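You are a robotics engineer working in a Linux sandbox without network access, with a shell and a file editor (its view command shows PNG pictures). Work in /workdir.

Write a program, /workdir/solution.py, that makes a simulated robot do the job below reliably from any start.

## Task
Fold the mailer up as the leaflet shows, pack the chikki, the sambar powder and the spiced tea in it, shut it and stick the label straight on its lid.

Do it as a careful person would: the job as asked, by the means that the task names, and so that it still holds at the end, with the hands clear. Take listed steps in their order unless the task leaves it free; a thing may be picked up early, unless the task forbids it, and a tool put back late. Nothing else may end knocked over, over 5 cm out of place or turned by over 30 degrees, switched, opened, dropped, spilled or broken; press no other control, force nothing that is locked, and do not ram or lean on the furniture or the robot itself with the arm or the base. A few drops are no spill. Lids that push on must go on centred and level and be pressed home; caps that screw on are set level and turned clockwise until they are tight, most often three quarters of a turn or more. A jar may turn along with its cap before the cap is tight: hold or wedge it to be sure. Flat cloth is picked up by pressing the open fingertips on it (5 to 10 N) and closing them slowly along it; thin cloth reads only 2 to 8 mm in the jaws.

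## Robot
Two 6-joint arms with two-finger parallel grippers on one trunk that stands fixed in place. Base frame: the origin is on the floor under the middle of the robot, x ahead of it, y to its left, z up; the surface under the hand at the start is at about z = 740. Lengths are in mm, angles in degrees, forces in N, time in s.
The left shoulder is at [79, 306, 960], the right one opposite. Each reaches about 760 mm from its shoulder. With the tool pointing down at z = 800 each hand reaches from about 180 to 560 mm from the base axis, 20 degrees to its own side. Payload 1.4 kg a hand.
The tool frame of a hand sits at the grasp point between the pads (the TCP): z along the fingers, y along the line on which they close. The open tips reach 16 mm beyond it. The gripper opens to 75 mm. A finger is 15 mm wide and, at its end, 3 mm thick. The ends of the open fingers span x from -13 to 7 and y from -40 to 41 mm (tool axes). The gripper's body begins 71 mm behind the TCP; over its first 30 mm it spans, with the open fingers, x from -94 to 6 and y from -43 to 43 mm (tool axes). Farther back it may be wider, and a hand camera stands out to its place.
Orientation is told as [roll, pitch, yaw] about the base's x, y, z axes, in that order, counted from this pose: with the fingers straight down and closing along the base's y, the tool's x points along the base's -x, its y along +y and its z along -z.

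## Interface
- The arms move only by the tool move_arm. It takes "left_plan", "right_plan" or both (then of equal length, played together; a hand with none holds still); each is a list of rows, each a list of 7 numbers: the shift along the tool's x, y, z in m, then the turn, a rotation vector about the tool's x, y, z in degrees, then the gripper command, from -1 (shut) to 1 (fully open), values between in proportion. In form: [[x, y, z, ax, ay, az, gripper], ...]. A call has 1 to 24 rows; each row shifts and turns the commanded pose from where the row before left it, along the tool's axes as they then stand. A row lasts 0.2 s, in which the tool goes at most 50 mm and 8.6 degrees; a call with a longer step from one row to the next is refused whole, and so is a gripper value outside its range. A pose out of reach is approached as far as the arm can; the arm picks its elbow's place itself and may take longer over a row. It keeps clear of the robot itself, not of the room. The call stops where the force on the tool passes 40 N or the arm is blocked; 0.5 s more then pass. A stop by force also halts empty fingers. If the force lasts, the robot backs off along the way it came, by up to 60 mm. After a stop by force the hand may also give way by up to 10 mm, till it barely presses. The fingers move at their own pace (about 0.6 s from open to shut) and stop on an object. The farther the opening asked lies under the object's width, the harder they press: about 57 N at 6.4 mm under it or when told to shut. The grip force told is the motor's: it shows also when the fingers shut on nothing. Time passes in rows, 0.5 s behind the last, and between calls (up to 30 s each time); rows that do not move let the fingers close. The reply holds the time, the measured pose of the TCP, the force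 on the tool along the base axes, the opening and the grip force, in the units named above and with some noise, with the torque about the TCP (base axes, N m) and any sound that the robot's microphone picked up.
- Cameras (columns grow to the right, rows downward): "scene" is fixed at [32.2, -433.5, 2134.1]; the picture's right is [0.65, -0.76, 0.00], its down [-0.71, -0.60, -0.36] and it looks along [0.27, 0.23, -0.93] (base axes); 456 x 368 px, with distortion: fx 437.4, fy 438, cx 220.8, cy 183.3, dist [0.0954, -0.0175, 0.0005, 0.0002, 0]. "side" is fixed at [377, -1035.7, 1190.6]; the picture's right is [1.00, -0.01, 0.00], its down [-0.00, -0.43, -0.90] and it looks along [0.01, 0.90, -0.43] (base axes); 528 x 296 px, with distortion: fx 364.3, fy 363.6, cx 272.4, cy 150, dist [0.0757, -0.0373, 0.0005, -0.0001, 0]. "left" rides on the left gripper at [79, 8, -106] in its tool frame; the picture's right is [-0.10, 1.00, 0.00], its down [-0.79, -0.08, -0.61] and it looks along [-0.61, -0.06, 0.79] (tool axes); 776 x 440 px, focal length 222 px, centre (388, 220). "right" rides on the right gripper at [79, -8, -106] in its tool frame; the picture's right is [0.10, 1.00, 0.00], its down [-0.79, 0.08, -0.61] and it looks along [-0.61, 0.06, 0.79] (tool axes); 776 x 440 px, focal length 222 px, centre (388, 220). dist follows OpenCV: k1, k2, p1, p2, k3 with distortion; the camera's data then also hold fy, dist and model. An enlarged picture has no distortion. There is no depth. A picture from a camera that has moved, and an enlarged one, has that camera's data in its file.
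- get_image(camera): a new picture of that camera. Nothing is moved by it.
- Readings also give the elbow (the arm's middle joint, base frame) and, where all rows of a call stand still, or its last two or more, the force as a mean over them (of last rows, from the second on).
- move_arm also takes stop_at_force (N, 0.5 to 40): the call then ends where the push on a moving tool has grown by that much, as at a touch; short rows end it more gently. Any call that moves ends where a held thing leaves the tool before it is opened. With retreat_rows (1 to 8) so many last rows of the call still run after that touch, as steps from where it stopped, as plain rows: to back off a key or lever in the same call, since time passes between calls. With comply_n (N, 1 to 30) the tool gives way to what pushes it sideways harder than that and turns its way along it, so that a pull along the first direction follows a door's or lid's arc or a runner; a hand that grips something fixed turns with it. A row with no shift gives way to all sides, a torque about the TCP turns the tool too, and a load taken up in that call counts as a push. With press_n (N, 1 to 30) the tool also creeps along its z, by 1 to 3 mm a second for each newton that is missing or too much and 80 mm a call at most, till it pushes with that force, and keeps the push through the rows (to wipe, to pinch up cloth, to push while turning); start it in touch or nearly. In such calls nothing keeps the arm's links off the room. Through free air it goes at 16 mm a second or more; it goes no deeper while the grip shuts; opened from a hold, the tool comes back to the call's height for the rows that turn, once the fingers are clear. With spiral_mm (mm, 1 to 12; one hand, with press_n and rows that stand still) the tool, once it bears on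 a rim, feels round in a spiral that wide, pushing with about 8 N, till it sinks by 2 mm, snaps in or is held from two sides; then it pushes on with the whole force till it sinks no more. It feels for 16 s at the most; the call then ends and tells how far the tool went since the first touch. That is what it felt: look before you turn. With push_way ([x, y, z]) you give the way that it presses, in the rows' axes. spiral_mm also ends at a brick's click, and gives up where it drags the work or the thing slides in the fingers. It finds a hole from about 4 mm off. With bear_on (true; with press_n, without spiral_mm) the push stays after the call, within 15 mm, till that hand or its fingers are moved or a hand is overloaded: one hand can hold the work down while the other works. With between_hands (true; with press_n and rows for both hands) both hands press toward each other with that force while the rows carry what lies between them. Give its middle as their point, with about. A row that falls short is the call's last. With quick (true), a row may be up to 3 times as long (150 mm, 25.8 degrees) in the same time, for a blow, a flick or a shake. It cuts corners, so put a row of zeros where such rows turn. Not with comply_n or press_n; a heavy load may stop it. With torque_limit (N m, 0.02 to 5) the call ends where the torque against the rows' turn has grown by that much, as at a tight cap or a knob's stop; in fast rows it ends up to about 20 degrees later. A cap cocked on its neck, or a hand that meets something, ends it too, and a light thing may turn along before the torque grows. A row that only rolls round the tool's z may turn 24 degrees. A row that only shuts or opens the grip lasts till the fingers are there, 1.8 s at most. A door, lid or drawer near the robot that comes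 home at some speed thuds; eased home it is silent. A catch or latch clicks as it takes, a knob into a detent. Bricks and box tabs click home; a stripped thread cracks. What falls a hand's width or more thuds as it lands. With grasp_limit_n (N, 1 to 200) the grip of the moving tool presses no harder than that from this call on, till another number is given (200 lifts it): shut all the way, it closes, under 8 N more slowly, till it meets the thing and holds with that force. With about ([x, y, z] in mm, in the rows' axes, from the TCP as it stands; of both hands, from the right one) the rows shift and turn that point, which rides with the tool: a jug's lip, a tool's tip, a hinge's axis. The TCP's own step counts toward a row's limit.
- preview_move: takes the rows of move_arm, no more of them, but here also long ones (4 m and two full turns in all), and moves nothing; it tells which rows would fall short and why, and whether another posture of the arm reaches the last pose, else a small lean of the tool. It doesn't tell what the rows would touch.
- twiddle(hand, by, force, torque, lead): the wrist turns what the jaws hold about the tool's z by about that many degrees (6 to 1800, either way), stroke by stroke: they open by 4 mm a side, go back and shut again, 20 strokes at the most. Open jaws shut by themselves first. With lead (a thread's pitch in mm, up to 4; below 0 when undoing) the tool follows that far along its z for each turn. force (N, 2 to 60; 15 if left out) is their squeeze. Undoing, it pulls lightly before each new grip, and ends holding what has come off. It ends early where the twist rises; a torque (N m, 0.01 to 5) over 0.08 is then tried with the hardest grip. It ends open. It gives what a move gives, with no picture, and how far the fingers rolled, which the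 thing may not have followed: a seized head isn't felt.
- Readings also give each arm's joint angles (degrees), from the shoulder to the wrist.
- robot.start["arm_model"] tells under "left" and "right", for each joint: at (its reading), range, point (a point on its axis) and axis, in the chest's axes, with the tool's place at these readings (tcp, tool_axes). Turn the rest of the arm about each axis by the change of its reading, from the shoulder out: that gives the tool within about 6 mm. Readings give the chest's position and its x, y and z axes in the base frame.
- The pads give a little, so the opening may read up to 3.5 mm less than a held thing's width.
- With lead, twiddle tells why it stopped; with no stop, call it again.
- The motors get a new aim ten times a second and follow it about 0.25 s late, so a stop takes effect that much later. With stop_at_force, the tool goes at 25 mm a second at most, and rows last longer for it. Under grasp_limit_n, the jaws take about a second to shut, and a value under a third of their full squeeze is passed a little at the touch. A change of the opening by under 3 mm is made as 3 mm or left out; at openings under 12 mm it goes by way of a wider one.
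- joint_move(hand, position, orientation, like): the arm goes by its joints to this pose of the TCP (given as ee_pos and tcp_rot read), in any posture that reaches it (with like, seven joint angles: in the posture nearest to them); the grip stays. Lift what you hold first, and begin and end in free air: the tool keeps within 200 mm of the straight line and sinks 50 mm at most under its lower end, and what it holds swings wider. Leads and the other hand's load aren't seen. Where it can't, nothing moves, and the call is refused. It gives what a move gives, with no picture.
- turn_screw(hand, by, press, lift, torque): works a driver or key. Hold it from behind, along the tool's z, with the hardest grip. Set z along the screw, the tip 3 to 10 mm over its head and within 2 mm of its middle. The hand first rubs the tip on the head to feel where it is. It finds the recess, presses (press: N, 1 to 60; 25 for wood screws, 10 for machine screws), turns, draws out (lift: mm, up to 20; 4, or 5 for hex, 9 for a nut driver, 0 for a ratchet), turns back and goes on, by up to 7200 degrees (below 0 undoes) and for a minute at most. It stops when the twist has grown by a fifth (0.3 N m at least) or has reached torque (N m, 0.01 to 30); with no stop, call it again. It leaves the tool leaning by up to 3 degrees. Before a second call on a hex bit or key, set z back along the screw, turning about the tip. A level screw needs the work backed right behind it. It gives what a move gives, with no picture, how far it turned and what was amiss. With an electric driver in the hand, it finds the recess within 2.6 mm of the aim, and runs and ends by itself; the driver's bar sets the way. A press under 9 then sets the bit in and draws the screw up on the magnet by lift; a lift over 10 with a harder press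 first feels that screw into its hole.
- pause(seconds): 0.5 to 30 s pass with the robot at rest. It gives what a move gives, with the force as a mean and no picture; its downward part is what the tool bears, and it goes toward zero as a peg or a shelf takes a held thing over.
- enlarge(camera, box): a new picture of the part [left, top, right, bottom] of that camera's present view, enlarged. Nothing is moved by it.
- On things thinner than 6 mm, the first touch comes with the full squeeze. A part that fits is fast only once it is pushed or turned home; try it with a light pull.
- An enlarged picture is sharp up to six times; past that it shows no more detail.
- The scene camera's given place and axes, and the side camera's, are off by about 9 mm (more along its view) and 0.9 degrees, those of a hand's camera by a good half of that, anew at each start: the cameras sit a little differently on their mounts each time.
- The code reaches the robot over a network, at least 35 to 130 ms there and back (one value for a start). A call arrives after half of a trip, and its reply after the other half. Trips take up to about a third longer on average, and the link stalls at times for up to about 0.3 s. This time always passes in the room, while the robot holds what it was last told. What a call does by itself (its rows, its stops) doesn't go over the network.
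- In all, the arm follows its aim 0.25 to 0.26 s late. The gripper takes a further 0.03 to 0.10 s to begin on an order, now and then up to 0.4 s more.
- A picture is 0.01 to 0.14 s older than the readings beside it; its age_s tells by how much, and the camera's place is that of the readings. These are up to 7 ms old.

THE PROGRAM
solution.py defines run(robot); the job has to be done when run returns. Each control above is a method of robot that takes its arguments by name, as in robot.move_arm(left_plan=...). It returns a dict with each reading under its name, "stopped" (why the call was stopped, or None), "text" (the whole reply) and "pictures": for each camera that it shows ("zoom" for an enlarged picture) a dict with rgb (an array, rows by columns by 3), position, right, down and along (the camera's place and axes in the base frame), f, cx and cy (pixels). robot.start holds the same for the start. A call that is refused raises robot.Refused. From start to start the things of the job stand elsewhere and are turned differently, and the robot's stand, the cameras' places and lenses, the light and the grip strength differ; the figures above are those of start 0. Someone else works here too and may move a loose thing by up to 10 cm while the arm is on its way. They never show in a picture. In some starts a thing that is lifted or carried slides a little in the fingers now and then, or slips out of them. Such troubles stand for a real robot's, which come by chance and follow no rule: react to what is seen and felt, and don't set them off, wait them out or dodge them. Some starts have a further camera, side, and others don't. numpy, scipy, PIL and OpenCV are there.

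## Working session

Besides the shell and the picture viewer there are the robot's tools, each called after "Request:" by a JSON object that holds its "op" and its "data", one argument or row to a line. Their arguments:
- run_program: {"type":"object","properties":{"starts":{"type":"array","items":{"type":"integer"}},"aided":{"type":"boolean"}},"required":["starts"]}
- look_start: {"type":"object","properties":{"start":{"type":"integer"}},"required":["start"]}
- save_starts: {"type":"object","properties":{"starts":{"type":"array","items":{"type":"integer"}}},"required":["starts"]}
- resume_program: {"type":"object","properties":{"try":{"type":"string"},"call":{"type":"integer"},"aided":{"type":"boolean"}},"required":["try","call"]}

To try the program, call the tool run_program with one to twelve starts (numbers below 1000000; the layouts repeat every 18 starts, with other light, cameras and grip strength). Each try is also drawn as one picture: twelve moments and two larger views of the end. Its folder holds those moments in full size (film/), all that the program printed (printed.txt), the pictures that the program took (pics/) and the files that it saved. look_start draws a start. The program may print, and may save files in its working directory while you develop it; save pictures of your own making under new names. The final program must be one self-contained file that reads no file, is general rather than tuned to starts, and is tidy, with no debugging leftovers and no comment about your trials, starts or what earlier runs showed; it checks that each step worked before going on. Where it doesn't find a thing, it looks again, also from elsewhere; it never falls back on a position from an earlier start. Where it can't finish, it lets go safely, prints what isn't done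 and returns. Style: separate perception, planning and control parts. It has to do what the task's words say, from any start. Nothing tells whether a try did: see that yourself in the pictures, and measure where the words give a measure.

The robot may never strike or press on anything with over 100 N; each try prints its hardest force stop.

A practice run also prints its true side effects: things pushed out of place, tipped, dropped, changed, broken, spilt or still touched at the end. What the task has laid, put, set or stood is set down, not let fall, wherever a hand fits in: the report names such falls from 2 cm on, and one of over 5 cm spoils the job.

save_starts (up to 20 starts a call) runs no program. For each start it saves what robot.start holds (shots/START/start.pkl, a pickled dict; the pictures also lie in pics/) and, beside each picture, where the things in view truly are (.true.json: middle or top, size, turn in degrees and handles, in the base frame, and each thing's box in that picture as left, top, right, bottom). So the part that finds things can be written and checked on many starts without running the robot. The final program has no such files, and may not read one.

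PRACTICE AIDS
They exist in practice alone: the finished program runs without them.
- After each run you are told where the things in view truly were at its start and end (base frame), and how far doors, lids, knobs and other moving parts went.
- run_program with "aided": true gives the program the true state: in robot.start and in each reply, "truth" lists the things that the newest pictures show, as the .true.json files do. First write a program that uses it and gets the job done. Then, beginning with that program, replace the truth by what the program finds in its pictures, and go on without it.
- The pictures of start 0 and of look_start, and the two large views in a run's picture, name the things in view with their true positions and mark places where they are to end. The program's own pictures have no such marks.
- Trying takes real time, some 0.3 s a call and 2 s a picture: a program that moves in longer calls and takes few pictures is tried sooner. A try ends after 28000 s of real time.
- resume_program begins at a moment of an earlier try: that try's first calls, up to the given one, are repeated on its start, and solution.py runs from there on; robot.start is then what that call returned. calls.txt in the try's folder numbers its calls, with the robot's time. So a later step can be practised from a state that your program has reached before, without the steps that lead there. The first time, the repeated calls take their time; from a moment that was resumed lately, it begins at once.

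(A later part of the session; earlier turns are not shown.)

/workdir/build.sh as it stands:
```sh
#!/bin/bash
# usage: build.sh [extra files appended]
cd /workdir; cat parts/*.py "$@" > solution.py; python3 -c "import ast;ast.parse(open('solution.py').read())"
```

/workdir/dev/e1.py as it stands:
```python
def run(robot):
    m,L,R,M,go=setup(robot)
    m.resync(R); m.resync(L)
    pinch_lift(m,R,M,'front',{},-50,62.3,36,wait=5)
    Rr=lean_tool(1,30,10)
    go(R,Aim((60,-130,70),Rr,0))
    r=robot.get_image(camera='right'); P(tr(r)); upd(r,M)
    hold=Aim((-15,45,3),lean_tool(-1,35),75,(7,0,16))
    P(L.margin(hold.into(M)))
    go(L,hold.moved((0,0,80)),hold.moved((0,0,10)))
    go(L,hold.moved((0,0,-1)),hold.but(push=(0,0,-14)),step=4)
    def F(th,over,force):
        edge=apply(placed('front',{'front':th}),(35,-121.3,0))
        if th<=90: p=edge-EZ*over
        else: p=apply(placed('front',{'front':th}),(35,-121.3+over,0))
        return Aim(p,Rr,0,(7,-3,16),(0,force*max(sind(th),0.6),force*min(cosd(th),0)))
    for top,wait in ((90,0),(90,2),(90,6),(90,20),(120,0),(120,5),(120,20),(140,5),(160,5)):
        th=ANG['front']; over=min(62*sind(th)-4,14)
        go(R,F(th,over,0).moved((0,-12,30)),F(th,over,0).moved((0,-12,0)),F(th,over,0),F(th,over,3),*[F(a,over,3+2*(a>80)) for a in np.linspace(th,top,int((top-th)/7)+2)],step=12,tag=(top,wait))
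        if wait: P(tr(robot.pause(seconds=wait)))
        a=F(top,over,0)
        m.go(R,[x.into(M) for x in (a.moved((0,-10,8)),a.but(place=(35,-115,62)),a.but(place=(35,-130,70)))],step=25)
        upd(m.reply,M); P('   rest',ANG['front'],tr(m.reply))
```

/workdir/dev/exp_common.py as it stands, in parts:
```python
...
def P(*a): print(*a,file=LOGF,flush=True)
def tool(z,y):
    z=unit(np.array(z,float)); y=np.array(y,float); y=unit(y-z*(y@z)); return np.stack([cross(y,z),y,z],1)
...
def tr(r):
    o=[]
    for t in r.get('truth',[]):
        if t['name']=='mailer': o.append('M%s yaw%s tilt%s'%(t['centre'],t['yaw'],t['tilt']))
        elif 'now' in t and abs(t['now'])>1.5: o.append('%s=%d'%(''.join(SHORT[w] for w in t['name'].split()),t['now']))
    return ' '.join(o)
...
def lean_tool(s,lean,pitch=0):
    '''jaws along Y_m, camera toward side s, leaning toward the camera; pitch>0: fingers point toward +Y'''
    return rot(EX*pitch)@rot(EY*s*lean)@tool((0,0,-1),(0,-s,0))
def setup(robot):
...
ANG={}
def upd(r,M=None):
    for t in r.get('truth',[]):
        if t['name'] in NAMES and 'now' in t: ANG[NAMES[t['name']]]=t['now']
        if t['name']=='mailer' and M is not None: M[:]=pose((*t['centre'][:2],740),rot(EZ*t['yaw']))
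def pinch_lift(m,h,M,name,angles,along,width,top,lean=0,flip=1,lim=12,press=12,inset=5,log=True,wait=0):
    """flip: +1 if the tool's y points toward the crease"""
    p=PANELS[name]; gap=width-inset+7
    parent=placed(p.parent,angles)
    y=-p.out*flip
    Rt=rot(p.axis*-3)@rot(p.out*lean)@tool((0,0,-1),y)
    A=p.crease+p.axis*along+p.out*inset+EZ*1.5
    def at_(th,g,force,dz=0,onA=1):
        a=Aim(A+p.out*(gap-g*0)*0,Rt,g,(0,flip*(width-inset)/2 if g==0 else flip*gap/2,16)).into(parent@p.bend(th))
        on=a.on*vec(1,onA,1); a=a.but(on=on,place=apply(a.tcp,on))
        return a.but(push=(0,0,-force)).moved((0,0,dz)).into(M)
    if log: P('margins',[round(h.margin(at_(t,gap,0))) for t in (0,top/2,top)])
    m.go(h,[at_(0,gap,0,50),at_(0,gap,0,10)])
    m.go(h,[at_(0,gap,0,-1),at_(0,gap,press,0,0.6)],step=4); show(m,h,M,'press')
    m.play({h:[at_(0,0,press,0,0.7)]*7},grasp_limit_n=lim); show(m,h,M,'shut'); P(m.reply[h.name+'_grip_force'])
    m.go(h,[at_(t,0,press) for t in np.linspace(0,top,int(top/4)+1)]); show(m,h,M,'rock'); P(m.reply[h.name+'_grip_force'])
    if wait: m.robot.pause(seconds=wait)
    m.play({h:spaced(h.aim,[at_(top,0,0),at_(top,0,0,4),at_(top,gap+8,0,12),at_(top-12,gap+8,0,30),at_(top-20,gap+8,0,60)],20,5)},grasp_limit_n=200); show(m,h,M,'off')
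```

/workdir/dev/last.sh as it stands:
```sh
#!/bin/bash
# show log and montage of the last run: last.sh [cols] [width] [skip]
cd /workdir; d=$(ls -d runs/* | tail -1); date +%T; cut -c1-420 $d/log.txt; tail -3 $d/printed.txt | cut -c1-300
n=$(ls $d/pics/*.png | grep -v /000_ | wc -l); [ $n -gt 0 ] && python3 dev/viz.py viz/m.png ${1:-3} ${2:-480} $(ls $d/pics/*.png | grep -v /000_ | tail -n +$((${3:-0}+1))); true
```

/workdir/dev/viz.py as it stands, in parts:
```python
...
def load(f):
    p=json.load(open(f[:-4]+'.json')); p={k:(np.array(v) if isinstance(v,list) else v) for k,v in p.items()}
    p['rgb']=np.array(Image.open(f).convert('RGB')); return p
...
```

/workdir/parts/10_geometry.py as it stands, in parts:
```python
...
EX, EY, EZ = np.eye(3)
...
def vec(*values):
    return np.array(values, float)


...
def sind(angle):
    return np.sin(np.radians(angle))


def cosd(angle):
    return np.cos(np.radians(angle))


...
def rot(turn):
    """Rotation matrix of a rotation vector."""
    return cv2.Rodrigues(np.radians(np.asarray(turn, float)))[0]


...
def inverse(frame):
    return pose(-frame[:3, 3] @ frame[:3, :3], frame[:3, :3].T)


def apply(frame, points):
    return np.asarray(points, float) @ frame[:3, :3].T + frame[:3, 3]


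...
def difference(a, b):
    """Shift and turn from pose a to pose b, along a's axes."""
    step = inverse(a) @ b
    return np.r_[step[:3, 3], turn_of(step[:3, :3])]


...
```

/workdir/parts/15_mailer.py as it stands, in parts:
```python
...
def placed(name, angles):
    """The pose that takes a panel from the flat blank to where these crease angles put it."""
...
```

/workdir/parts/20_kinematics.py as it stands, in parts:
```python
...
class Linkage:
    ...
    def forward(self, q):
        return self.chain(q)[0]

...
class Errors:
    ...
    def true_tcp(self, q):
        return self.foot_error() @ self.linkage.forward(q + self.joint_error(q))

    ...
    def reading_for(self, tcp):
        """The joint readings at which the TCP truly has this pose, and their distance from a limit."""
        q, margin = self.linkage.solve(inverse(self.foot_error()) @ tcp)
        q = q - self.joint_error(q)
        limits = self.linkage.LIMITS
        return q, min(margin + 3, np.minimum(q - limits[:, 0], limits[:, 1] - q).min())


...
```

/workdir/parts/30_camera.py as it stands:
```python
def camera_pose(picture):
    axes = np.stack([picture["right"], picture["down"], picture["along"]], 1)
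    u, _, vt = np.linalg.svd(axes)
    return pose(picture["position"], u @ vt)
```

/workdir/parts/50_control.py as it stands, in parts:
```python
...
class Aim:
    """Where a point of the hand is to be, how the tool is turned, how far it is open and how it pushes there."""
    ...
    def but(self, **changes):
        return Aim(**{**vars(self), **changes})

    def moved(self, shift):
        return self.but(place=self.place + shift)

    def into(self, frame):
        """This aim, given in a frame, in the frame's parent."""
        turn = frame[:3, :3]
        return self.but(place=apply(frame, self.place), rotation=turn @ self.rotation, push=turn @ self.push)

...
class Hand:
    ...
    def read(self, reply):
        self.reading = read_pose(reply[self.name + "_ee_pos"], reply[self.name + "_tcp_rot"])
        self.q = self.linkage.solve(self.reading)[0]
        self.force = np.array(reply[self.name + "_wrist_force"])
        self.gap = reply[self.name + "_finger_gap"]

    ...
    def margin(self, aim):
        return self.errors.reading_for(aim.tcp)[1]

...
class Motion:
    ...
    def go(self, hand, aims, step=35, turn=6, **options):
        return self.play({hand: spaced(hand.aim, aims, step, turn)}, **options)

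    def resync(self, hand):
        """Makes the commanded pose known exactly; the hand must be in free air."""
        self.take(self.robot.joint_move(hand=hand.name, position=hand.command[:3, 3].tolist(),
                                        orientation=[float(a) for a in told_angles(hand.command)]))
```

Request:
{"op": "run_program", "data": {
  "starts": [10],
  "aided": true
}}

```text
start 10: the program crashed; ended at 21 s after 9 calls; force stops 0; side effects: none; picture: runs/018_start10/film.png
truly, at the start (base frame, mm): mailer middle [391.0, -20.0, 741.0], turned -73.0 degrees; chikki middle [373.0, -516.0, 749.0], turned -139.0 degrees; mailer inside top [395.0, -19.0, 743.0], turned -73.0 degrees; sambar powder middle [370.0, 331.0, 751.0], turned 179.0 degrees; spiced tea middle [294.0, -304.0, 751.0], turned -154.0 degrees; label middle [545.0, -311.0, 815.0], turned -74.0 degrees; mailer right front ear middle [341.0, -162.0, 741.0], turned to -0.0 degrees (shut 90.0, open 0.0); mailer right wall top middle [439.0, -178.0, 741.0], turned to 0.0 degrees (shut 90.0, open 0.0); mailer right inner wall middle [449.0, -210.0, 741.0], turned to 0.0 degrees (shut 90.0, open 0.0); mailer right outer wall middle [429.0, -144.0, 741.0], turned to -0.0 degrees (shut 90.0, open 0.0); mailer left inner wall middle [333.0, 170.0, 741.0], turned to 0.0 degrees (shut 90.0, open 0.0); mailer front wall middle [304.0, -46.0, 741.0], turned to 0.0 degrees (shut 90.0, open 0.0); mailer left wall top middle [343.0, 138.0, 741.0], turned to 0.0 degrees (shut 90.0, open 0.0); mailer right back ear middle [511.0, -110.0, 741.0], turned to 0.0 degrees (shut 90.0, open 0.0); label feeder middle [581.0, -300.0, 777.0], turned -74.0 degrees; mailer left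 outer wall middle [353.0, 104.0, 741.0], turned to -0.0 degrees (shut 90.0, open 0.0)
truly, at the end (base frame, mm): mailer middle [393.0, -19.0, 741.0], turned -73.0 degrees; chikki middle [373.0, -516.0, 749.0], turned -139.0 degrees; mailer inside top [396.0, -18.0, 743.0], turned -73.0 degrees; sambar powder middle [370.0, 331.0, 751.0], turned 179.0 degrees; spiced tea middle [294.0, -304.0, 751.0], turned -154.0 degrees; label middle [545.0, -311.0, 815.0], turned -74.0 degrees; mailer front wall middle [307.0, -45.0, 750.0], turned to 15.5 degrees (shut 90.0, open 0.0); mailer right front ear middle [344.0, -161.0, 750.0], turned to 0.1 degrees (shut 90.0, open 0.0); mailer right outer wall middle [431.0, -143.0, 742.0], turned to 0.4 degrees (shut 90.0, open 0.0); mailer right wall top middle [442.0, -176.0, 742.0], turned to -0.1 degrees (shut 90.0, open 0.0); mailer left front ear middle [272.0, 71.0, 750.0], turned to 0.0 degrees (shut 90.0, open 0.0); mailer right inner wall middle [452.0, -209.0, 742.0], turned to -0.1 degrees (shut 90.0, open 0.0); mailer back wall middle [479.0, 8.0, 742.0], turned to 0.1 degrees (shut 90.0, open 0.0); mailer right back ear middle [514.0, -108.0, 742.0], turned to 0.0 degrees (shut 90.0, open 0.0); mailer left outer wall middle [354.0, 105.0, 742.0], turned to 0.1 degrees (shut 90.0, open 0.0); mailer left wall top middle [344.0, 139.0, 742.0], turned to -0.0 degrees (shut 90.0, open 0.0)
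truly, parts that move: mailer right front ear turns from 90 (shut) to 0 (open) degrees: -0 at the start, -0 to 0.1 on the way, 0.1 at the end; mailer right wall top turns from 90 (shut) to 0 (open) degrees: 0 at the start, -0.1 to 0 on the way, -0.1 at the end; mailer right inner wall turns from 90 (shut) to 0 (open) degrees: 0 at the start, -0.1 to 0 on the way, -0.1 at the end; mailer right outer wall turns from 90 (shut) to 0 (open) degrees: -0 at the start, -0 to 0.4 on the way, 0.4 at the end; mailer left inner wall turns from 90 (shut) to 0 (open) degrees: 0 at the start, 0 to 0 on the way, 0 at the end; mailer front wall turns from 90 (shut) to 0 (open) degrees: 0 at the start, 0 to 35.3 on the way, 15.5 at the end; mailer left wall top turns from 90 (shut) to 0 (open) degrees: 0 at the start, 0 to 0 on the way, -0 at the end; mailer right back ear turns from 90 (shut) to 0 (open) degrees: 0 at the start, 0 to 0 on the way, 0 at the end
Traceback (most recent call last):
  File "solution.py", line 461, in run
    go(R,Aim((60,-130,70),Rr,0))
    ~~^^^^^^^^^^^^^^^^^^^^^^^^^^
  File "solution.py", line 425, in go
    why=m.go(h,[a.into(M) for a in aims],**k); show(m,h,M,str(tag)+('' if lo>8 else ' MARGIN %d'%lo))
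  File "solution.py", line 392, in go
    return self.play({hand: spaced(hand.aim, aims, step, turn)}, **options)
           ~~~~~~~~~^^^^^^^^^^^^^^^^^^^^^^^^^^^^^^^^^^^^^^^^^^^^^^^^^^^^^^^
  File "solution.py", line 384, in play
    reply = self.take(self.robot.move_arm(**plans, **options))
                      ~~~~~~~~~~~~~~~~~~~^^^^^^^^^^^^^^^^^^^^
Refused: row 16 steps farther than a row can; nothing moved
```

```bash
cd /workdir && dev/last.sh 3 480
```

```text
07:50:49
margins [14, 17, 9]
press r aim [ 50.  -76.8   2.3] is [ 52.  -80.5   2.9] F [ 0.3  1.  11.8] gap 65.8   M[391.0, -20.0, 741.0] yaw-73.0 tilt0
shut r aim [ 50.  -72.6   2.6] is [ 51.5 -75.6   2.8] F [ 1.  -1.2 14.9] gap 56.3   M[390.0, -20.0, 741.0] yaw-73.0 tilt0
13.5
rock r aim [ 50.  -62.2   5.7] is [ 51.  -63.8   6.1] F [ 1.3 -6.8 14.2] gap 56.0   M[390.0, -20.0, 741.0] yaw-73.0 tilt0 f=35
13.1
off r aim [ 50.  -63.4  64.3] is [ 51.  -63.6  65.8] F [-2.1  4.1 -0.6] gap 72.4   M[393.0, -19.0, 741.0] yaw-73.0 tilt0 f=15
Refused: row 16 steps farther than a row can; nothing moved
```

```bash
cd /workdir && python3 - <<'EOF'
s=open('parts/50_control.py').read()
s=s.replace('''    def resync(self, hand):''','''    def swing(self, hand, aim):
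        """Goes to an aim in free air by the joints, so that the wrist never meets its stops."""
        start, goal = hand.aim_q, hand.errors.reading_for(aim.tcp)[0]
        parts = np.linspace(0, 1, 2 + int(np.abs(goal - start).max() / 10))[1:-1]
        frames = [hand.errors.true_tcp(start + (goal - start) * part) for part in parts]
        between = [Aim(frame[:3, 3], frame[:3, :3], aim.gap, (0, 0, 0)) for frame in frames]
        return self.go(hand, between + [aim], 45, 8)

    def resync(self, hand):''')
open('parts/50_control.py','w').write(s)
s=open('dev/e1.py').read()
s=s.replace("    go(R,Aim((60,-130,70),Rr,0))","    m.swing(R,Aim((60,-130,70),Rr,0).into(M))")
s=s.replace("    go(L,hold.moved((0,0,80)),hold.moved((0,0,10)))","    m.swing(L,hold.moved((0,0,80)).into(M)); go(L,hold.moved((0,0,10)))")
open('dev/e1.py','w').write(s)
s=open('dev/exp_common.py').read()
s=s.replace("    m.go(h,[at_(0,gap,0,50),at_(0,gap,0,10)])","    m.swing(h,at_(0,gap,0,70)); m.go(h,[at_(0,gap,0,10)])")
open('dev/exp_common.py','w').write(s)
EOF
./build.sh dev/exp_common.py dev/e1.py
```

```text
(no output)
```

Request:
{"op": "run_program", "data": {
  "starts": [10],
  "aided": true
}}

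```text
start 10: the program ran to its end; ended at 160 s after 41 calls; force stops 0; side effects: parcel is still touched; parcel back is still touched; picture: runs/019_start10/film.png
truly, at the start (base frame, mm): mailer middle [391.0, -20.0, 741.0], turned -73.0 degrees; chikki middle [373.0, -516.0, 749.0], turned -139.0 degrees; mailer inside top [395.0, -19.0, 743.0], turned -73.0 degrees; sambar powder middle [370.0, 331.0, 751.0], turned 179.0 degrees; spiced tea middle [294.0, -304.0, 751.0], turned -154.0 degrees; label middle [545.0, -311.0, 815.0], turned -74.0 degrees; mailer right front ear middle [341.0, -162.0, 741.0], turned to -0.0 degrees (shut 90.0, open 0.0); mailer right wall top middle [439.0, -178.0, 741.0], turned to 0.0 degrees (shut 90.0, open 0.0); mailer right inner wall middle [449.0, -210.0, 741.0], turned to 0.0 degrees (shut 90.0, open 0.0); mailer right outer wall middle [429.0, -144.0, 741.0], turned to -0.0 degrees (shut 90.0, open 0.0); mailer left inner wall middle [333.0, 170.0, 741.0], turned to 0.0 degrees (shut 90.0, open 0.0); mailer front wall middle [304.0, -46.0, 741.0], turned to 0.0 degrees (shut 90.0, open 0.0); mailer left wall top middle [343.0, 138.0, 741.0], turned to 0.0 degrees (shut 90.0, open 0.0); mailer right back ear middle [511.0, -110.0, 741.0], turned to 0.0 degrees (shut 90.0, open 0.0); label feeder middle [581.0, -300.0, 777.0], turned -74.0 degrees; mailer left outer wall middle [353.0, 104.0, 741.0], turned to -0.0 degrees (shut 90.0, open 0.0)
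truly, at the end (base frame, mm): mailer middle [390.0, -20.0, 741.0], turned -73.0 degrees; chikki middle [373.0, -516.0, 749.0], turned -139.0 degrees; mailer inside top [394.0, -18.0, 743.0], turned -73.0 degrees; sambar powder middle [370.0, 331.0, 751.0], turned 179.0 degrees; spiced tea middle [294.0, -304.0, 751.0], turned -154.0 degrees; label middle [545.0, -311.0, 815.0], turned -74.0 degrees; mailer back wall middle [477.0, 8.0, 741.0], turned to -0.0 degrees (shut 90.0, open 0.0); mailer front wall middle [319.0, -42.0, 769.0], turned to 60.0 degrees (shut 90.0, open 0.0); mailer left back ear middle [439.0, 123.0, 742.0], turned to 0.1 degrees (shut 90.0, open 0.0); mailer right front ear middle [356.0, -157.0, 768.0], turned to 0.0 degrees (shut 90.0, open 0.0); mailer left outer wall middle [351.0, 104.0, 742.0], turned to 0.3 degrees (shut 90.0, open 0.0); mailer lid middle [561.0, 34.0, 741.0], turned to 0.0 degrees (shut 90.0, open 0.0); mailer right back ear middle [511.0, -109.0, 742.0], turned to 0.0 degrees (shut 90.0, open 0.0); mailer right outer wall middle [429.0, -144.0, 742.0], turned to 0.2 degrees (shut 90.0, open 0.0); mailer left wall top middle [341.0, 138.0, 742.0], turned to -0.0 degrees (shut 90.0, open 0.0); mailer left front ear middle [283.0, 74.0, 768.0], turned to 0.0 degrees (shut 90.0, open 0.0)
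truly, parts that move: mailer right front ear turns from 90 (shut) to 0 (open) degrees: -0 at the start, -0 to -0 on the way, 0 at the end; mailer right wall top turns from 90 (shut) to 0 (open) degrees: 0 at the start, 0 to 0 on the way, -0 at the end; mailer right inner wall turns from 90 (shut) to 0 (open) degrees: 0 at the start, 0 to 0 on the way, -0 at the end; mailer right outer wall turns from 90 (shut) to 0 (open) degrees: -0 at the start, -0 to 0.5 on the way, 0.2 at the end; mailer left inner wall turns from 90 (shut) to 0 (open) degrees: 0 at the start, 0 to 0 on the way, 0 at the end; mailer front wall turns from 90 (shut) to 0 (open) degrees: 0 at the start, 0 to 129.3 on the way, 60 at the end; mailer left wall top turns from 90 (shut) to 0 (open) degrees: 0 at the start, 0 to 0 on the way, -0 at the end; mailer right back ear turns from 90 (shut) to 0 (open) degrees: 0 at the start, 0 to 0 on the way, 0 at the end
```

```bash
cd /workdir && dev/last.sh 3 480
```

```text
07:57:50
margins [14, 17, 9]
press r aim [ 50.  -76.8   2.3] is [ 50.7 -81.2   2.7] F [ 0.6  0.7 12.8] gap 64.0   M[391.0, -20.0, 741.0] yaw-73.0 tilt0
shut r aim [ 50.  -72.6   2.6] is [ 51.4 -76.8   2.8] F [ 1.1 -1.8 14.1] gap 53.9   M[390.0, -20.0, 742.0] yaw-73.0 tilt0
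12.8
rock r aim [ 50.  -62.2   5.7] is [ 51.3 -63.9   6.6] F [ 0.6 -6.3 13. ] gap 53.9   M[390.0, -20.0, 741.0] yaw-73.0 tilt0 f=35
11.5
off r aim [ 50.  -63.4  64.3] is [ 50.4 -62.6  64.9] F [-0.3  4.3 -0.7] gap 72.1   M[388.0, -21.0, 742.0] yaw-73.0 tilt0 f=12
M[388.0, -21.0, 742.0] yaw-73.0 tilt0 f=12
69.0040835861502
 l aim [-15.  45.  13.] is [-14.2  42.8  10.6] F [0.4 1.4 1.7] gap 74.9   M[388.0, -21.0, 742.0] yaw-73.0 tilt0 f=12
 l aim [-15.  45.   3.] is [-17.9  43.4   1.9] F [-1.  -1.7 14. ] gap 74.9   M[388.0, -21.0, 741.0] yaw-73.0 tilt0 f=12
(90, 0) r aim [ 35.  -60.5  54. ] is [ 35.1 -52.   61.8] F [ 0.3 -1.2 -1.5] gap 0.0   M[389.0, -20.0, 741.0] yaw-73.0 tilt0 f=95
   rest 46.3 M[389.0, -20.0, 741.0] yaw-73.0 tilt0 f=46
(90, 2) r aim [ 35.  -60.5  49.8] is [ 34.5 -52.7  51.9] F [-0.2 -6.2 -2.2] gap 0.0   M[389.0, -20.0, 741.0] yaw-73.0 tilt0 f=96
M[389.0, -20.0, 741.0] yaw-73.0 tilt0 f=96
   rest 52.9 M[389.0, -20.0, 741.0] yaw-73.0 tilt0 f=52
(90, 6) r aim [ 35.  -60.5  49.8] is [ 34.9 -50.5  54.1] F [-0.3 -5.7 -0.6] gap 0.0   M[389.0, -20.0, 741.0] yaw-73.0 tilt0 f=99
M[389.0, -20.0, 742.0] yaw-73.0 tilt0 f=99
   rest 57.3 M[389.0, -20.0, 741.0] yaw-73.0 tilt0 f=57
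(90, 20) r aim [ 35.  -60.5  49.8] is [ 33.6 -49.4  54.7] F [ 0.4 -5.1 -0.3] gap 0.0   M[389.0, -20.0, 741.0] yaw-73.0 tilt0 f=100
M[389.0, -21.0, 741.0] yaw-73.0 tilt0 f=100
   rest 58.7 M[389.0, -21.0, 741.0] yaw-73.0 tilt0 f=58
(120, 0) r aim [ 35.  -36.1  44.1] is [ 34.1 -26.5  46.7] F [ 0.4 -4.1  1.5] gap 0.0   M[389.0, -21.0, 741.0] yaw-73.0 tilt0 f=126
   rest 64.5 M[389.0, -21.0, 741.0] yaw-73.0 tilt0 f=64
(120, 5) r aim [ 35.  -36.1  44.1] is [ 34.  -22.9  47. ] F [-0.1 -6.1  1.5] gap 0.0   M[389.0, -21.0, 741.0] yaw-73.0 tilt0 f=129
M[389.0, -21.0, 741.0] yaw-73.0 tilt0 f=129
   rest 75.2 M[389.0, -21.0, 741.0] yaw-73.0 tilt0 f=75
(120, 20) r aim [ 35.  -36.1  44.1] is [ 35.5 -14.3  50.2] F [ 1.  -6.4  0.6] gap 0.0   M[389.0, -21.0, 741.0] yaw-73.0 tilt0 f=75
M[389.0, -21.0, 741.0] yaw-73.0 tilt0 f=75
   rest 61.1 M[389.0, -21.0, 741.0] yaw-73.0 tilt0 f=61
(140, 5) r aim [ 35.  -23.   33.7] is [ 34.9 -17.3  39.2] F [  1.9 -10.4   8. ] gap 0.0   M[389.0, -21.0, 741.0] yaw-73.0 tilt0 f=75
M[389.0, -20.0, 741.0] yaw-73.0 tilt0 f=75
   rest 60.0 M[389.0, -20.0, 741.0] yaw-73.0 tilt0 f=60
(160, 5) r aim [ 35.  -14.1  19.4] is [ 31.9 -16.7  39.1] F [  6.  -15.6  18.9] gap 0.0   M[390.0, -20.0, 741.0] yaw-73.0 tilt0 f=75
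M[390.0, -20.0, 741.0] yaw-73.0 tilt0 f=75
   rest 60.0 M[390.0, -20.0, 741.0] yaw-73.0 tilt0 f=60
```

```bash
cd /workdir && ls shots/10/pics shots/0/pics && cat > dev/e1.py <<'EOF'
import pickle
def run(robot):
    m,L,R,M,go=setup(robot)
    m.resync(R); m.resync(L)
    out=[]
    def shot():
        C=camera_pose(robot.start['pictures']['side']); c=apply(inverse(C),apply(R.tcp,(0,0,-110))); p=robot.start['pictures']['side']
        u,v=p['cx']+p['f']*c[0]/c[2],p['cy']+p['f']*c[1]/c[2]
        r=robot.enlarge(camera='side',box=[int(u-140),int(v-78),int(u+140),int(v+78)])
        out.append((r['pictures']['zoom'],R.tcp,R.gap))
    z=vec(0,-0.2,-1)
    for y,g in (((0,1,0),75),((1,0,0),75),((1,0,0),0)):
        m.swing(R,Aim((380,-330,860),tool(z,y),g)); m.go(R,[R.aim]*3); shot()
    pickle.dump(out,open('hand.pkl','wb'))
    # self-collision zone
    for tilt in (0,30,50,70):
      for yy in (-20,-150):
        for ydir in ((0,1,0),(-1,0,0)):
            res=[]
            for x in (360,320,280,240,200,160):
                a=Aim((x,yy,750),rot(EY*-tilt)@tool((0,0,-1),ydir),30)
                if R.margin(a)<2: res.append('-'); continue
                q=R.errors.reading_for(a.tcp)[0]; d=difference(R.command,R.linkage.forward(q))
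                t=robot.preview_move(right_plan=[[*(d[:3]/1000).tolist(),*d[3:].tolist(),0]])['text']
                res.append(t[:150].replace('\n',' '))
            P(tilt,yy,ydir,res)
EOF
./build.sh dev/exp_common.py dev/e1.py
```

```text
shots/0/pics:
000_left.json
000_left.png
000_left.true.json
000_right.json
000_right.png
000_right.true.json
000_scene.json
000_scene.png
000_scene.true.json
000_side.json
000_side.png
000_side.true.json

shots/10/pics:
000_left.json
000_left.png
000_left.true.json
000_right.json
000_right.png
000_right.true.json
000_scene.json
000_scene.png
000_scene.true.json
000_side.json
000_side.png
000_side.true.json
```

Request:
{"op": "run_program", "data": {
  "starts": [10]
}}

```text
start 10: the program ran to its end; ended at 18 s after 101 calls; force stops 0; side effects: none; picture: runs/020_start10/film.png
truly, at the start (base frame, mm): mailer middle [391.0, -20.0, 741.0], turned -73.0 degrees; chikki middle [373.0, -516.0, 749.0], turned -139.0 degrees; mailer inside top [395.0, -19.0, 743.0], turned -73.0 degrees; sambar powder middle [370.0, 331.0, 751.0], turned 179.0 degrees; spiced tea middle [294.0, -304.0, 751.0], turned -154.0 degrees; label middle [545.0, -311.0, 815.0], turned -74.0 degrees; mailer right front ear middle [341.0, -162.0, 741.0], turned to -0.0 degrees (shut 90.0, open 0.0); mailer right wall top middle [439.0, -178.0, 741.0], turned to 0.0 degrees (shut 90.0, open 0.0); mailer right inner wall middle [449.0, -210.0, 741.0], turned to 0.0 degrees (shut 90.0, open 0.0); mailer right outer wall middle [429.0, -144.0, 741.0], turned to -0.0 degrees (shut 90.0, open 0.0); mailer left inner wall middle [333.0, 170.0, 741.0], turned to 0.0 degrees (shut 90.0, open 0.0); mailer front wall middle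 [304.0, -46.0, 741.0], turned to 0.0 degrees (shut 90.0, open 0.0); mailer left wall top middle [343.0, 138.0, 741.0], turned to 0.0 degrees (shut 90.0, open 0.0); mailer right back ear middle [511.0, -110.0, 741.0], turned to 0.0 degrees (shut 90.0, open 0.0); label feeder middle [581.0, -300.0, 777.0], turned -74.0 degrees; mailer left outer wall middle [353.0, 104.0, 741.0], turned to -0.0 degrees (shut 90.0, open 0.0)
truly, at the end (base frame, mm): mailer middle [391.0, -20.0, 741.0], turned -73.0 degrees; chikki middle [373.0, -516.0, 749.0], turned -139.0 degrees; mailer inside top [395.0, -19.0, 743.0], turned -73.0 degrees; sambar powder middle [370.0, 331.0, 751.0], turned 179.0 degrees; spiced tea middle [294.0, -304.0, 751.0], turned -154.0 degrees; label middle [545.0, -311.0, 815.0], turned -74.0 degrees; mailer right inner wall middle [449.0, -210.0, 741.0], turned to 0.0 degrees (shut 90.0, open 0.0); mailer right wall top middle [439.0, -178.0, 741.0], turned to 0.0 degrees (shut 90.0, open 0.0); mailer right front ear middle [341.0, -162.0, 741.0], turned to -0.0 degrees (shut 90.0, open 0.0); label feeder middle [581.0, -300.0, 777.0], turned -74.0 degrees; mailer right outer wall middle [429.0, -144.0, 741.0], turned to -0.0 degrees (shut 90.0, open 0.0); mailer right back ear middle [511.0, -110.0, 741.0], turned to 0.0 degrees (shut 90.0, open 0.0); mailer left inner wall middle [333.0, 170.0, 741.0], turned to 0.0 degrees (shut 90.0, open 0.0); mailer front wall middle [304.0, -46.0, 741.0], turned to 0.0 degrees (shut 90.0, open 0.0); mailer left wall top middle [343.0, 138.0, 741.0], turned to 0.0 degrees (shut 90.0, open 0.0); mailer right lid wing middle [595.0, -73.0, 741.0], turned to 0.0 degrees (shut 90.0, open 0.0)
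truly, parts that move: mailer right front ear turns from 90 (shut) to 0 (open) degrees: -0 at the start, -0 to -0 on the way, -0 at the end; mailer right wall top turns from 90 (shut) to 0 (open) degrees: 0 at the start, 0 to 0 on the way, 0 at the end; mailer right inner wall turns from 90 (shut) to 0 (open) degrees: 0 at the start, 0 to 0 on the way, 0 at the end; mailer right outer wall turns from 90 (shut) to 0 (open) degrees: -0 at the start, -0 to -0 on the way, -0 at the end; mailer left inner wall turns from 90 (shut) to 0 (open) degrees: 0 at the start, 0 to 0 on the way, 0 at the end; mailer front wall turns from 90 (shut) to 0 (open) degrees: 0 at the start, 0 to 0 on the way, 0 at the end; mailer left wall top turns from 90 (shut) to 0 (open) degrees: 0 at the start, 0 to 0 on the way, 0 at the end; mailer right back ear turns from 90 (shut) to 0 (open) degrees: 0 at the start, 0 to 0 on the way, 0 at the end
```

```bash
cd /workdir && d=$(ls -d runs/* | tail -1); cut -c1-900 $d/log.txt | sed 's/Preview only[^.]*\.//g' | head -20; cat > dev/t2.py <<'EOF'
import pickle,sys,cv2,numpy as np
exec(open('parts/10_geometry.py').read()); exec(open('parts/30_camera.py').read())
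out=pickle.load(open(sys.argv[1],'rb')); ims=[]
for i,(p,T,g) in enumerate(out):
    C=camera_pose(p); s=2.0
    a,b=np.meshgrid(np.arange(-150,150,1/s),np.arange(-270,50,1/s))
    pts=np.stack([a,0*a+(-38 if i==0 else 0),b],-1) if i==0 else np.stack([0*a,a,b],-1)
    c=apply(inverse(C)@T,pts); u=p['cx']+p['f']*c[...,0]/c[...,2]; v=p['cy']+p['f']*c[...,1]/c[...,2]
    im=cv2.remap(np.clip(p['rgb']*1.5,0,255).astype(np.uint8),u.astype('f4'),v.astype('f4'),cv2.INTER_CUBIC)
    for x in range(-150,150,50): cv2.line(im,(int((x+150)*s),0),(int((x+150)*s),640),(255,255,0),1); cv2.putText(im,str(x),(int((x+150)*s),635),0,0.45,(255,0,0),1)
    for z in range(-250,50,50): cv2.line(im,(0,int((z+270)*s)),(600,int((z+270)*s)),(255,255,0),1); cv2.putText(im,str(z),(0,int((z+270)*s)),0,0.45,(255,0,0),1)
    ims.append(im)
cv2.imwrite('viz/m.png',np.hstack(ims)[...,::-1])
EOF
python3 dev/t2.py $d/hand.pkl
```

```text
0 -20 (0, 1, 0) ['every row is in reach', 'every row is in reach', 'every row is in reach', 'every row is in reach', 'every row is in reach', "right hand would fall short: row 1 (row 1: the arm would meet the robot's body; short by 22.0 mm and 5.0 degrees; no clear posture reaches the last po"]
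0 -20 (-1, 0, 0) ['right hand would fall short: row 1 (row 1: joint 6 at its end (1 is at the shoulder); short by 278.0 mm and 153.0 degrees; another posture of the arm ', 'right hand would fall short: row 1 (row 1: joint 6 at its end (1 is at the shoulder); short by 281.0 mm and 153.0 degrees; another posture of the arm ', 'right hand would fall short: row 1 (row 1: joint 6 at its end (1 is at the shoulder); short by 289.0 mm and 153.0 degrees; another posture of the arm ', 'right hand would fall short: row 1 (row 1: joint 6 at its end (1 is at the shoulder); short by 301.0 mm and 153.0 degrees; another posture of the arm ', 'right hand would fall short: row 1 (row 1: joint 6 at its end (1 is at the shoulder); short by 316.0 mm and 153.0 degrees; no clear posture reaches th', 'right hand would fall short: row 1 (row 1: joint 6 at its end (1 is at the shoulder); short by 333.0 mm and 153
0 -150 (0, 1, 0) ['every row is in reach', 'every row is in reach', 'every row is in reach', 'every row is in reach', 'every row is in reach', "right hand would fall short: row 1 (row 1: the arm would meet the robot's body; short by 18.0 mm and 6.0 degrees; no clear posture reaches the last po"]
0 -150 (-1, 0, 0) ['right hand would fall short: row 1 (row 1: joint 6 at its end (1 is at the shoulder); short by 175.0 mm and 150.0 degrees; another posture of the arm ', 'right hand would fall short: row 1 (row 1: joint 6 at its end (1 is at the shoulder); short by 182.0 mm and 150.0 degrees; another posture of the arm ', 'right hand would fall short: row 1 (row 1: joint 6 at its end (1 is at the shoulder); short by 193.0 mm and 150.0 degrees; another posture of the arm ', 'right hand would fall short: row 1 (row 1: joint 6 at its end (1 is at the shoulder); short by 210.0 mm and 150.0 degrees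; another posture of the arm ', 'right hand would fall short: row 1 (row 1: joint 6 at its end (1 is at the shoulder); short by 230.0 mm and 150.0 degrees; no clear posture reaches th', 'right hand would fall short: row 1 (row 1: joint 6 at its end (1 is at the shoulder); short by 253.0 mm and 15
30 -20 (0, 1, 0) ['every row is in reach', "right hand would fall short: row 1 (row 1: the arm would meet the robot's body; short by 4.0 mm and 1.0 degrees; no clear posture reaches the last pos", "right hand would fall short: row 1 (row 1: the arm would meet the robot's body; short by 88.0 mm and 24.0 degrees; no clear posture reaches the last p", "right hand would fall short: row 1 (row 1: the arm would meet the robot's body; short by 113.0 mm and 29.0 degrees; no clear posture reaches the last ", "right hand would fall short: row 1 (row 1: the arm would meet the robot's body; short by 121.0 mm and 30.0 degrees; no clear posture reaches the last ", "right hand would fall short: row 1 (row 1: the arm would meet the robot's body; short by 128.0 mm and 30.0 degrees; no clear posture reaches the last "]
30 -20 (-1, 0, 0) ['every row is in reach', 'every row is in reach', 'every row is in reach', "right hand would fall short: row 1 (row 1: the arm would meet the robot's body; short by 17.0 mm and 9.0 degrees; no clear posture reaches the last po", "right hand would fall short: row 1 (row 1: the arm would meet the robot's body; short by 72.0 mm and 35.0 degrees; no clear posture reaches the last p", "right hand would fall short: row 1 (row 1: the arm would meet the robot's body; short by 115.0 mm and 52.0 degrees; no clear posture reaches the last "]
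30 -150 (0, 1, 0) ['every row is in reach', "right hand would fall short: row 1 (row 1: the arm would meet the robot's body; short by 3.0 mm and 1.0 degrees; no clear posture reaches the last pos", "right hand would fall short: row 1 (row 1: the arm would meet the robot's body; short by 61.0 mm and 24.0 degrees; no clear posture reaches the last p", "right hand would fall short: row 1 (row 1: the arm would meet the robot's body; short by 82.0 mm and 29.0 degrees; no clear posture reaches the last p", "right hand would fall short: row 1 (row 1: the arm would meet the robot's body; short by 91.0 mm and 30.0 degrees; no clear posture reaches the last p", "right hand would fall short: row 1 (row 1: the arm would meet the robot's body; short by 100.0 mm and 30.0 degrees; no clear posture reaches the last "]
30 -150 (-1, 0, 0) ['every row is in reach', 'every row is in reach', 'every row is in reach', "right hand would fall short: row 1 (row 1: the arm would meet the robot's body; short by 13.0 mm and 10.0 degrees; no clear posture reaches the last p", "right hand would fall short: row 1 (row 1: the arm would meet the robot's body; short by 55.0 mm and 35.0 degrees; no clear posture reaches the last p", "right hand would fall short: row 1 (row 1: the arm would meet the robot's body; short by 108.0 mm and 62.0 degrees; no clear posture reaches the last "]
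50 -20 (0, 1, 0) ['every row is in reach', "right hand would fall short: row 1 (row 1: the arm would meet the robot's body; short by 61.0 mm and 18.0 degrees; another posture of the arm reaches ", "right hand would fall short: row 1 (row 1: the arm would meet the robot's body; short by 125.0 mm and 35.0 degrees; no clear posture reaches the last ", "right hand would fall short: row 1 (row 1: the arm would meet the robot's body; short by 162.0 mm and 43.0 degrees; no clear posture reaches the last ", "right hand would fall short: row 1 (row 1: the arm would meet the robot's body; short by 181.0 mm and 46.0 degrees; no clear posture reaches the last ", "right hand would fall short: row 1 (row 1: the arm would meet the robot's body; short by 197.0 mm and 47.0 degrees; no clear posture reaches the last "]
50 -20 (-1, 0, 0) ['every row is in reach', "right hand would fall short: row 1 (row 1: the arm would meet the robot's body; short by 11.0 mm and 6.0 degrees; no clear posture reaches the last po", "right hand would fall short: row 1 (row 1: the arm would meet the robot's body; short by 145.0 mm and 74.0 degrees; no clear posture reaches the last ", "right hand would fall short: row 1 (row 1: the arm would meet the robot's body; short by 179.0 mm and 88.0 degrees; no clear posture reaches the last ", "right hand would fall short: row 1 (row 1: the arm would meet the robot's body; short by 197.0 mm and 92.0 degrees; no clear posture reaches the last ", "right hand would fall short: row 1 (row 1: the arm would meet the robot's body; short by 214.0 mm and 94.0 degrees; no clear posture reaches the last "]
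50 -150 (0, 1, 0) ['every row is in reach', "right hand would fall short: row 1 (row 1: the arm would meet the robot's body; short by 42.0 mm and 18.0 degrees; another posture of the arm reaches ", "right hand would fall short: row 1 (row 1: the arm would meet the robot's body; short by 88.0 mm and 35.0 degrees; no clear posture reaches the last p", "right hand would fall short: row 1 (row 1: the arm would meet the robot's body; short by 118.0 mm and 43.0 degrees; no clear posture reaches the last ", "right hand would fall short: row 1 (row 1: the arm would meet the robot's body; short by 138.0 mm and 46.0 degrees; no clear posture reaches the last ", "right hand would fall short: row 1 (row 1: the arm would meet the robot's body; short by 154.0 mm and 47.0 degrees; no clear posture reaches the last "]
50 -150 (-1, 0, 0) ['every row is in reach', "right hand would fall short: row 1 (row 1: the arm would meet the robot's body; short by 9.0 mm and 8.0 degrees; no clear posture reaches the last pos", "right hand would fall short: row 1 (row 1: the arm would meet the robot's body; short by 101.0 mm and 75.0 degrees; no clear posture reaches the last ", "right hand would fall short: row 1 (row 1: the arm would meet the robot's body; short by 129.0 mm and 88.0 degrees; no clear posture reaches the last ", "right hand would fall short: row 1 (row 1: the arm would meet the robot's body; short by 148.0 mm and 92.0 degrees; no clear posture reaches the last ", "right hand would fall short: row 1 (row 1: the arm would meet the robot's body; short by 167.0 mm and 94.0 degrees; no clear posture reaches the last "]
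70 -20 (0, 1, 0) ["right hand would fall short: row 1 (row 1: the arm would meet the robot's body; short by 3.0 mm and 1.0 degrees; no clear posture reaches the last pos", "right hand would fall short: row 1 (row 1: the arm would meet the robot's body; short by 39.0 mm and 12.0 degrees; no clear posture reaches the last p", "right hand would fall short: row 1 (row 1: the arm would meet the robot's body; short by 135.0 mm and 40.0 degrees; no clear posture reaches the last ", "right hand would fall short: row 1 (row 1: the arm would meet the robot's body; short by 172.0 mm and 49.0 degrees; no clear posture reaches the last ", "right hand would fall short: row 1 (row 1: the arm would meet the robot's body; short by 203.0 mm and 55.0 degrees; no clear posture reaches the last ", '-']
70 -20 (-1, 0, 0) ["right hand would fall short: row 1 (row 1: the arm would meet the robot's body; short by 40.0 mm and 22.0 degrees; no clear posture reaches the last p", "right hand would fall short: row 1 (row 1: the arm would meet the robot's body; short by 78.0 mm and 40.0 degrees; no clear posture reaches the last p", "right hand would fall short: row 1 (row 1: the arm would meet the robot's body; short by 158.0 mm and 79.0 degrees; no clear posture reaches the last ", "right hand would fall short: row 1 (row 1: the arm would meet the robot's body; short by 191.0 mm and 93.0 degrees; no clear posture reaches the last ", "right hand would fall short: row 1 (row 1: the arm would meet the robot's body; short by 220.0 mm and 102.0 degrees; no clear posture reaches the last", "right hand would fall short: row 1 (row 1: the arm would meet the robot's body; short by 244.0 mm and 107.0 de
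70 -150 (0, 1, 0) ['-', '-', '-', "right hand would fall short: row 1 (row 1: the arm would meet the robot's body; short by 126.0 mm and 50.0 degrees; no clear posture reaches the last ", "right hand would fall short: row 1 (row 1: the arm would meet the robot's body; short by 154.0 mm and 56.0 degrees; no clear posture reaches the last ", '-']
70 -150 (-1, 0, 0) ['-', "right hand would fall short: row 1 (row 1: the arm would meet the robot's body; short by 55.0 mm and 42.0 degrees; no clear posture reaches the last p", "right hand would fall short: row 1 (row 1: the arm would meet the robot's body; short by 110.0 mm and 80.0 degrees; no clear posture reaches the last ", "right hand would fall short: row 1 (row 1: the arm would meet the robot's body; short by 139.0 mm and 93.0 degrees; no clear posture reaches the last ", "right hand would fall short: row 1 (row 1: the arm would meet the robot's body; short by 165.0 mm and 102.0 degrees; no clear posture reaches the last", "right hand would fall short: row 1 (row 1: the arm would meet the robot's body; short by 190.0 mm and 107.0 degrees; no clear posture reaches the last"]
```

View /workdir/viz/m.png

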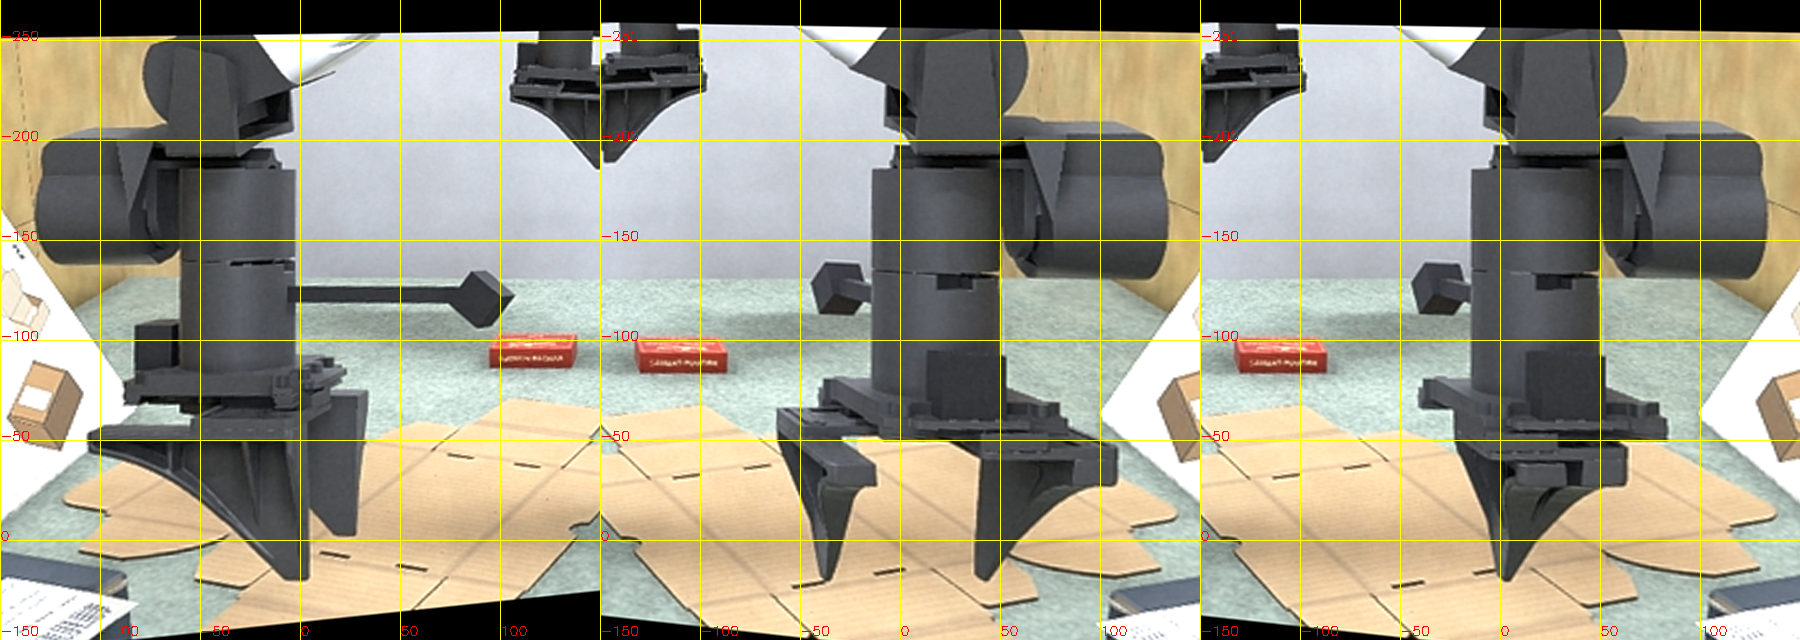

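```bash
cd /workdir && cat > dev/e1.py <<'EOF'
def run(robot):
    m,L,R,M,go=setup(robot)
    m.resync(R); m.resync(L)
    pinch_lift(m,R,M,'front',{},-50,62.3,36,wait=3)
    Rr=lean_tool(1,30,10)
    m.swing(R,Aim((120,-130,120),Rr,0).into(M)); upd(m.reply,M)
    pinch_lift(m,L,M,'back',{},-118,59.3,64,wait=5,flip=-1,inset=8)
    hold=Aim((-125,0,3),lean_tool(-1,40),75,(7,0,16))
    m.swing(L,hold.moved((-60,0,120)).into(M))
    r=robot.get_image(camera='left'); P(tr(r)); upd(r,M)
    r=robot.get_image(camera='right'); P(tr(r)); upd(r,M)
    go(L,hold.moved((0,0,10)))
    go(L,hold.moved((0,0,-1)),hold.but(push=(0,0,-14)),step=4)
    def F(th,over,force):
        edge=apply(placed('front',{'front':th}),(35,-121.3,0))
        if th<=90: p=edge-EZ*over
        else: p=apply(placed('front',{'front':th}),(35,-121.3+over,0))
        return Aim(p,Rr,0,(7,-3,16),(0,force*max(sind(th),0.6),force*min(cosd(th),0)))
    def push(top,wait):
        th=ANG['front']; over=min(62*sind(th)-4,16)
        go(R,F(th,over,0).moved((0,-18,40)),F(th,over,0).moved((0,-18,0)),F(th,over,0),F(th,over,2),*[F(a,over,3) for a in np.linspace(th,top,int((top-th)/7)+2)],step=12,tag=(top,wait))
        if wait: P(tr(robot.pause(seconds=wait)))
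        a=F(top,over,0)
        m.go(R,[x.into(M) for x in (a.moved((0,-10,8)),a.but(place=(35,-100,55)),a.but(place=(35,-110,90)))],step=25)
        upd(m.reply,M); P('   rest',ANG['front'],tr(m.reply))
    push(130,5)
    def G(th,gap): return Aim((45,-59-38,1.5),rot(EZ*25)@tool((0,1,0),(0,0,-1)),gap).into(placed('front',{'front':th}))
    th=ANG['front']; P(R.margin(G(th,40).into(M)),G(th,40).rotation)
    go(R,G(th,40).moved((0,-15,50)))
    for d,w in ((-8,4),(-16,4),(-24,4),(-32,4),(20,4),(55,4)):
        th=ANG['front']
        go(R,G(th,40),G(th,0),G(th,0),*[G(a,0) for a in np.linspace(th,th+d,5)],tag=d)
        robot.pause(seconds=w)
        go(R,G(th+d/2,0),G(th+d/2,60),G(th+d/2,60),tag='  rest'); upd(m.reply,M)
    go(R,R.aim.into(inverse(M)).moved((0,0,50)))
    push(150,5); push(170,5)
EOF
./build.sh dev/exp_common.py dev/e1.py
```

```text
(no output)
```

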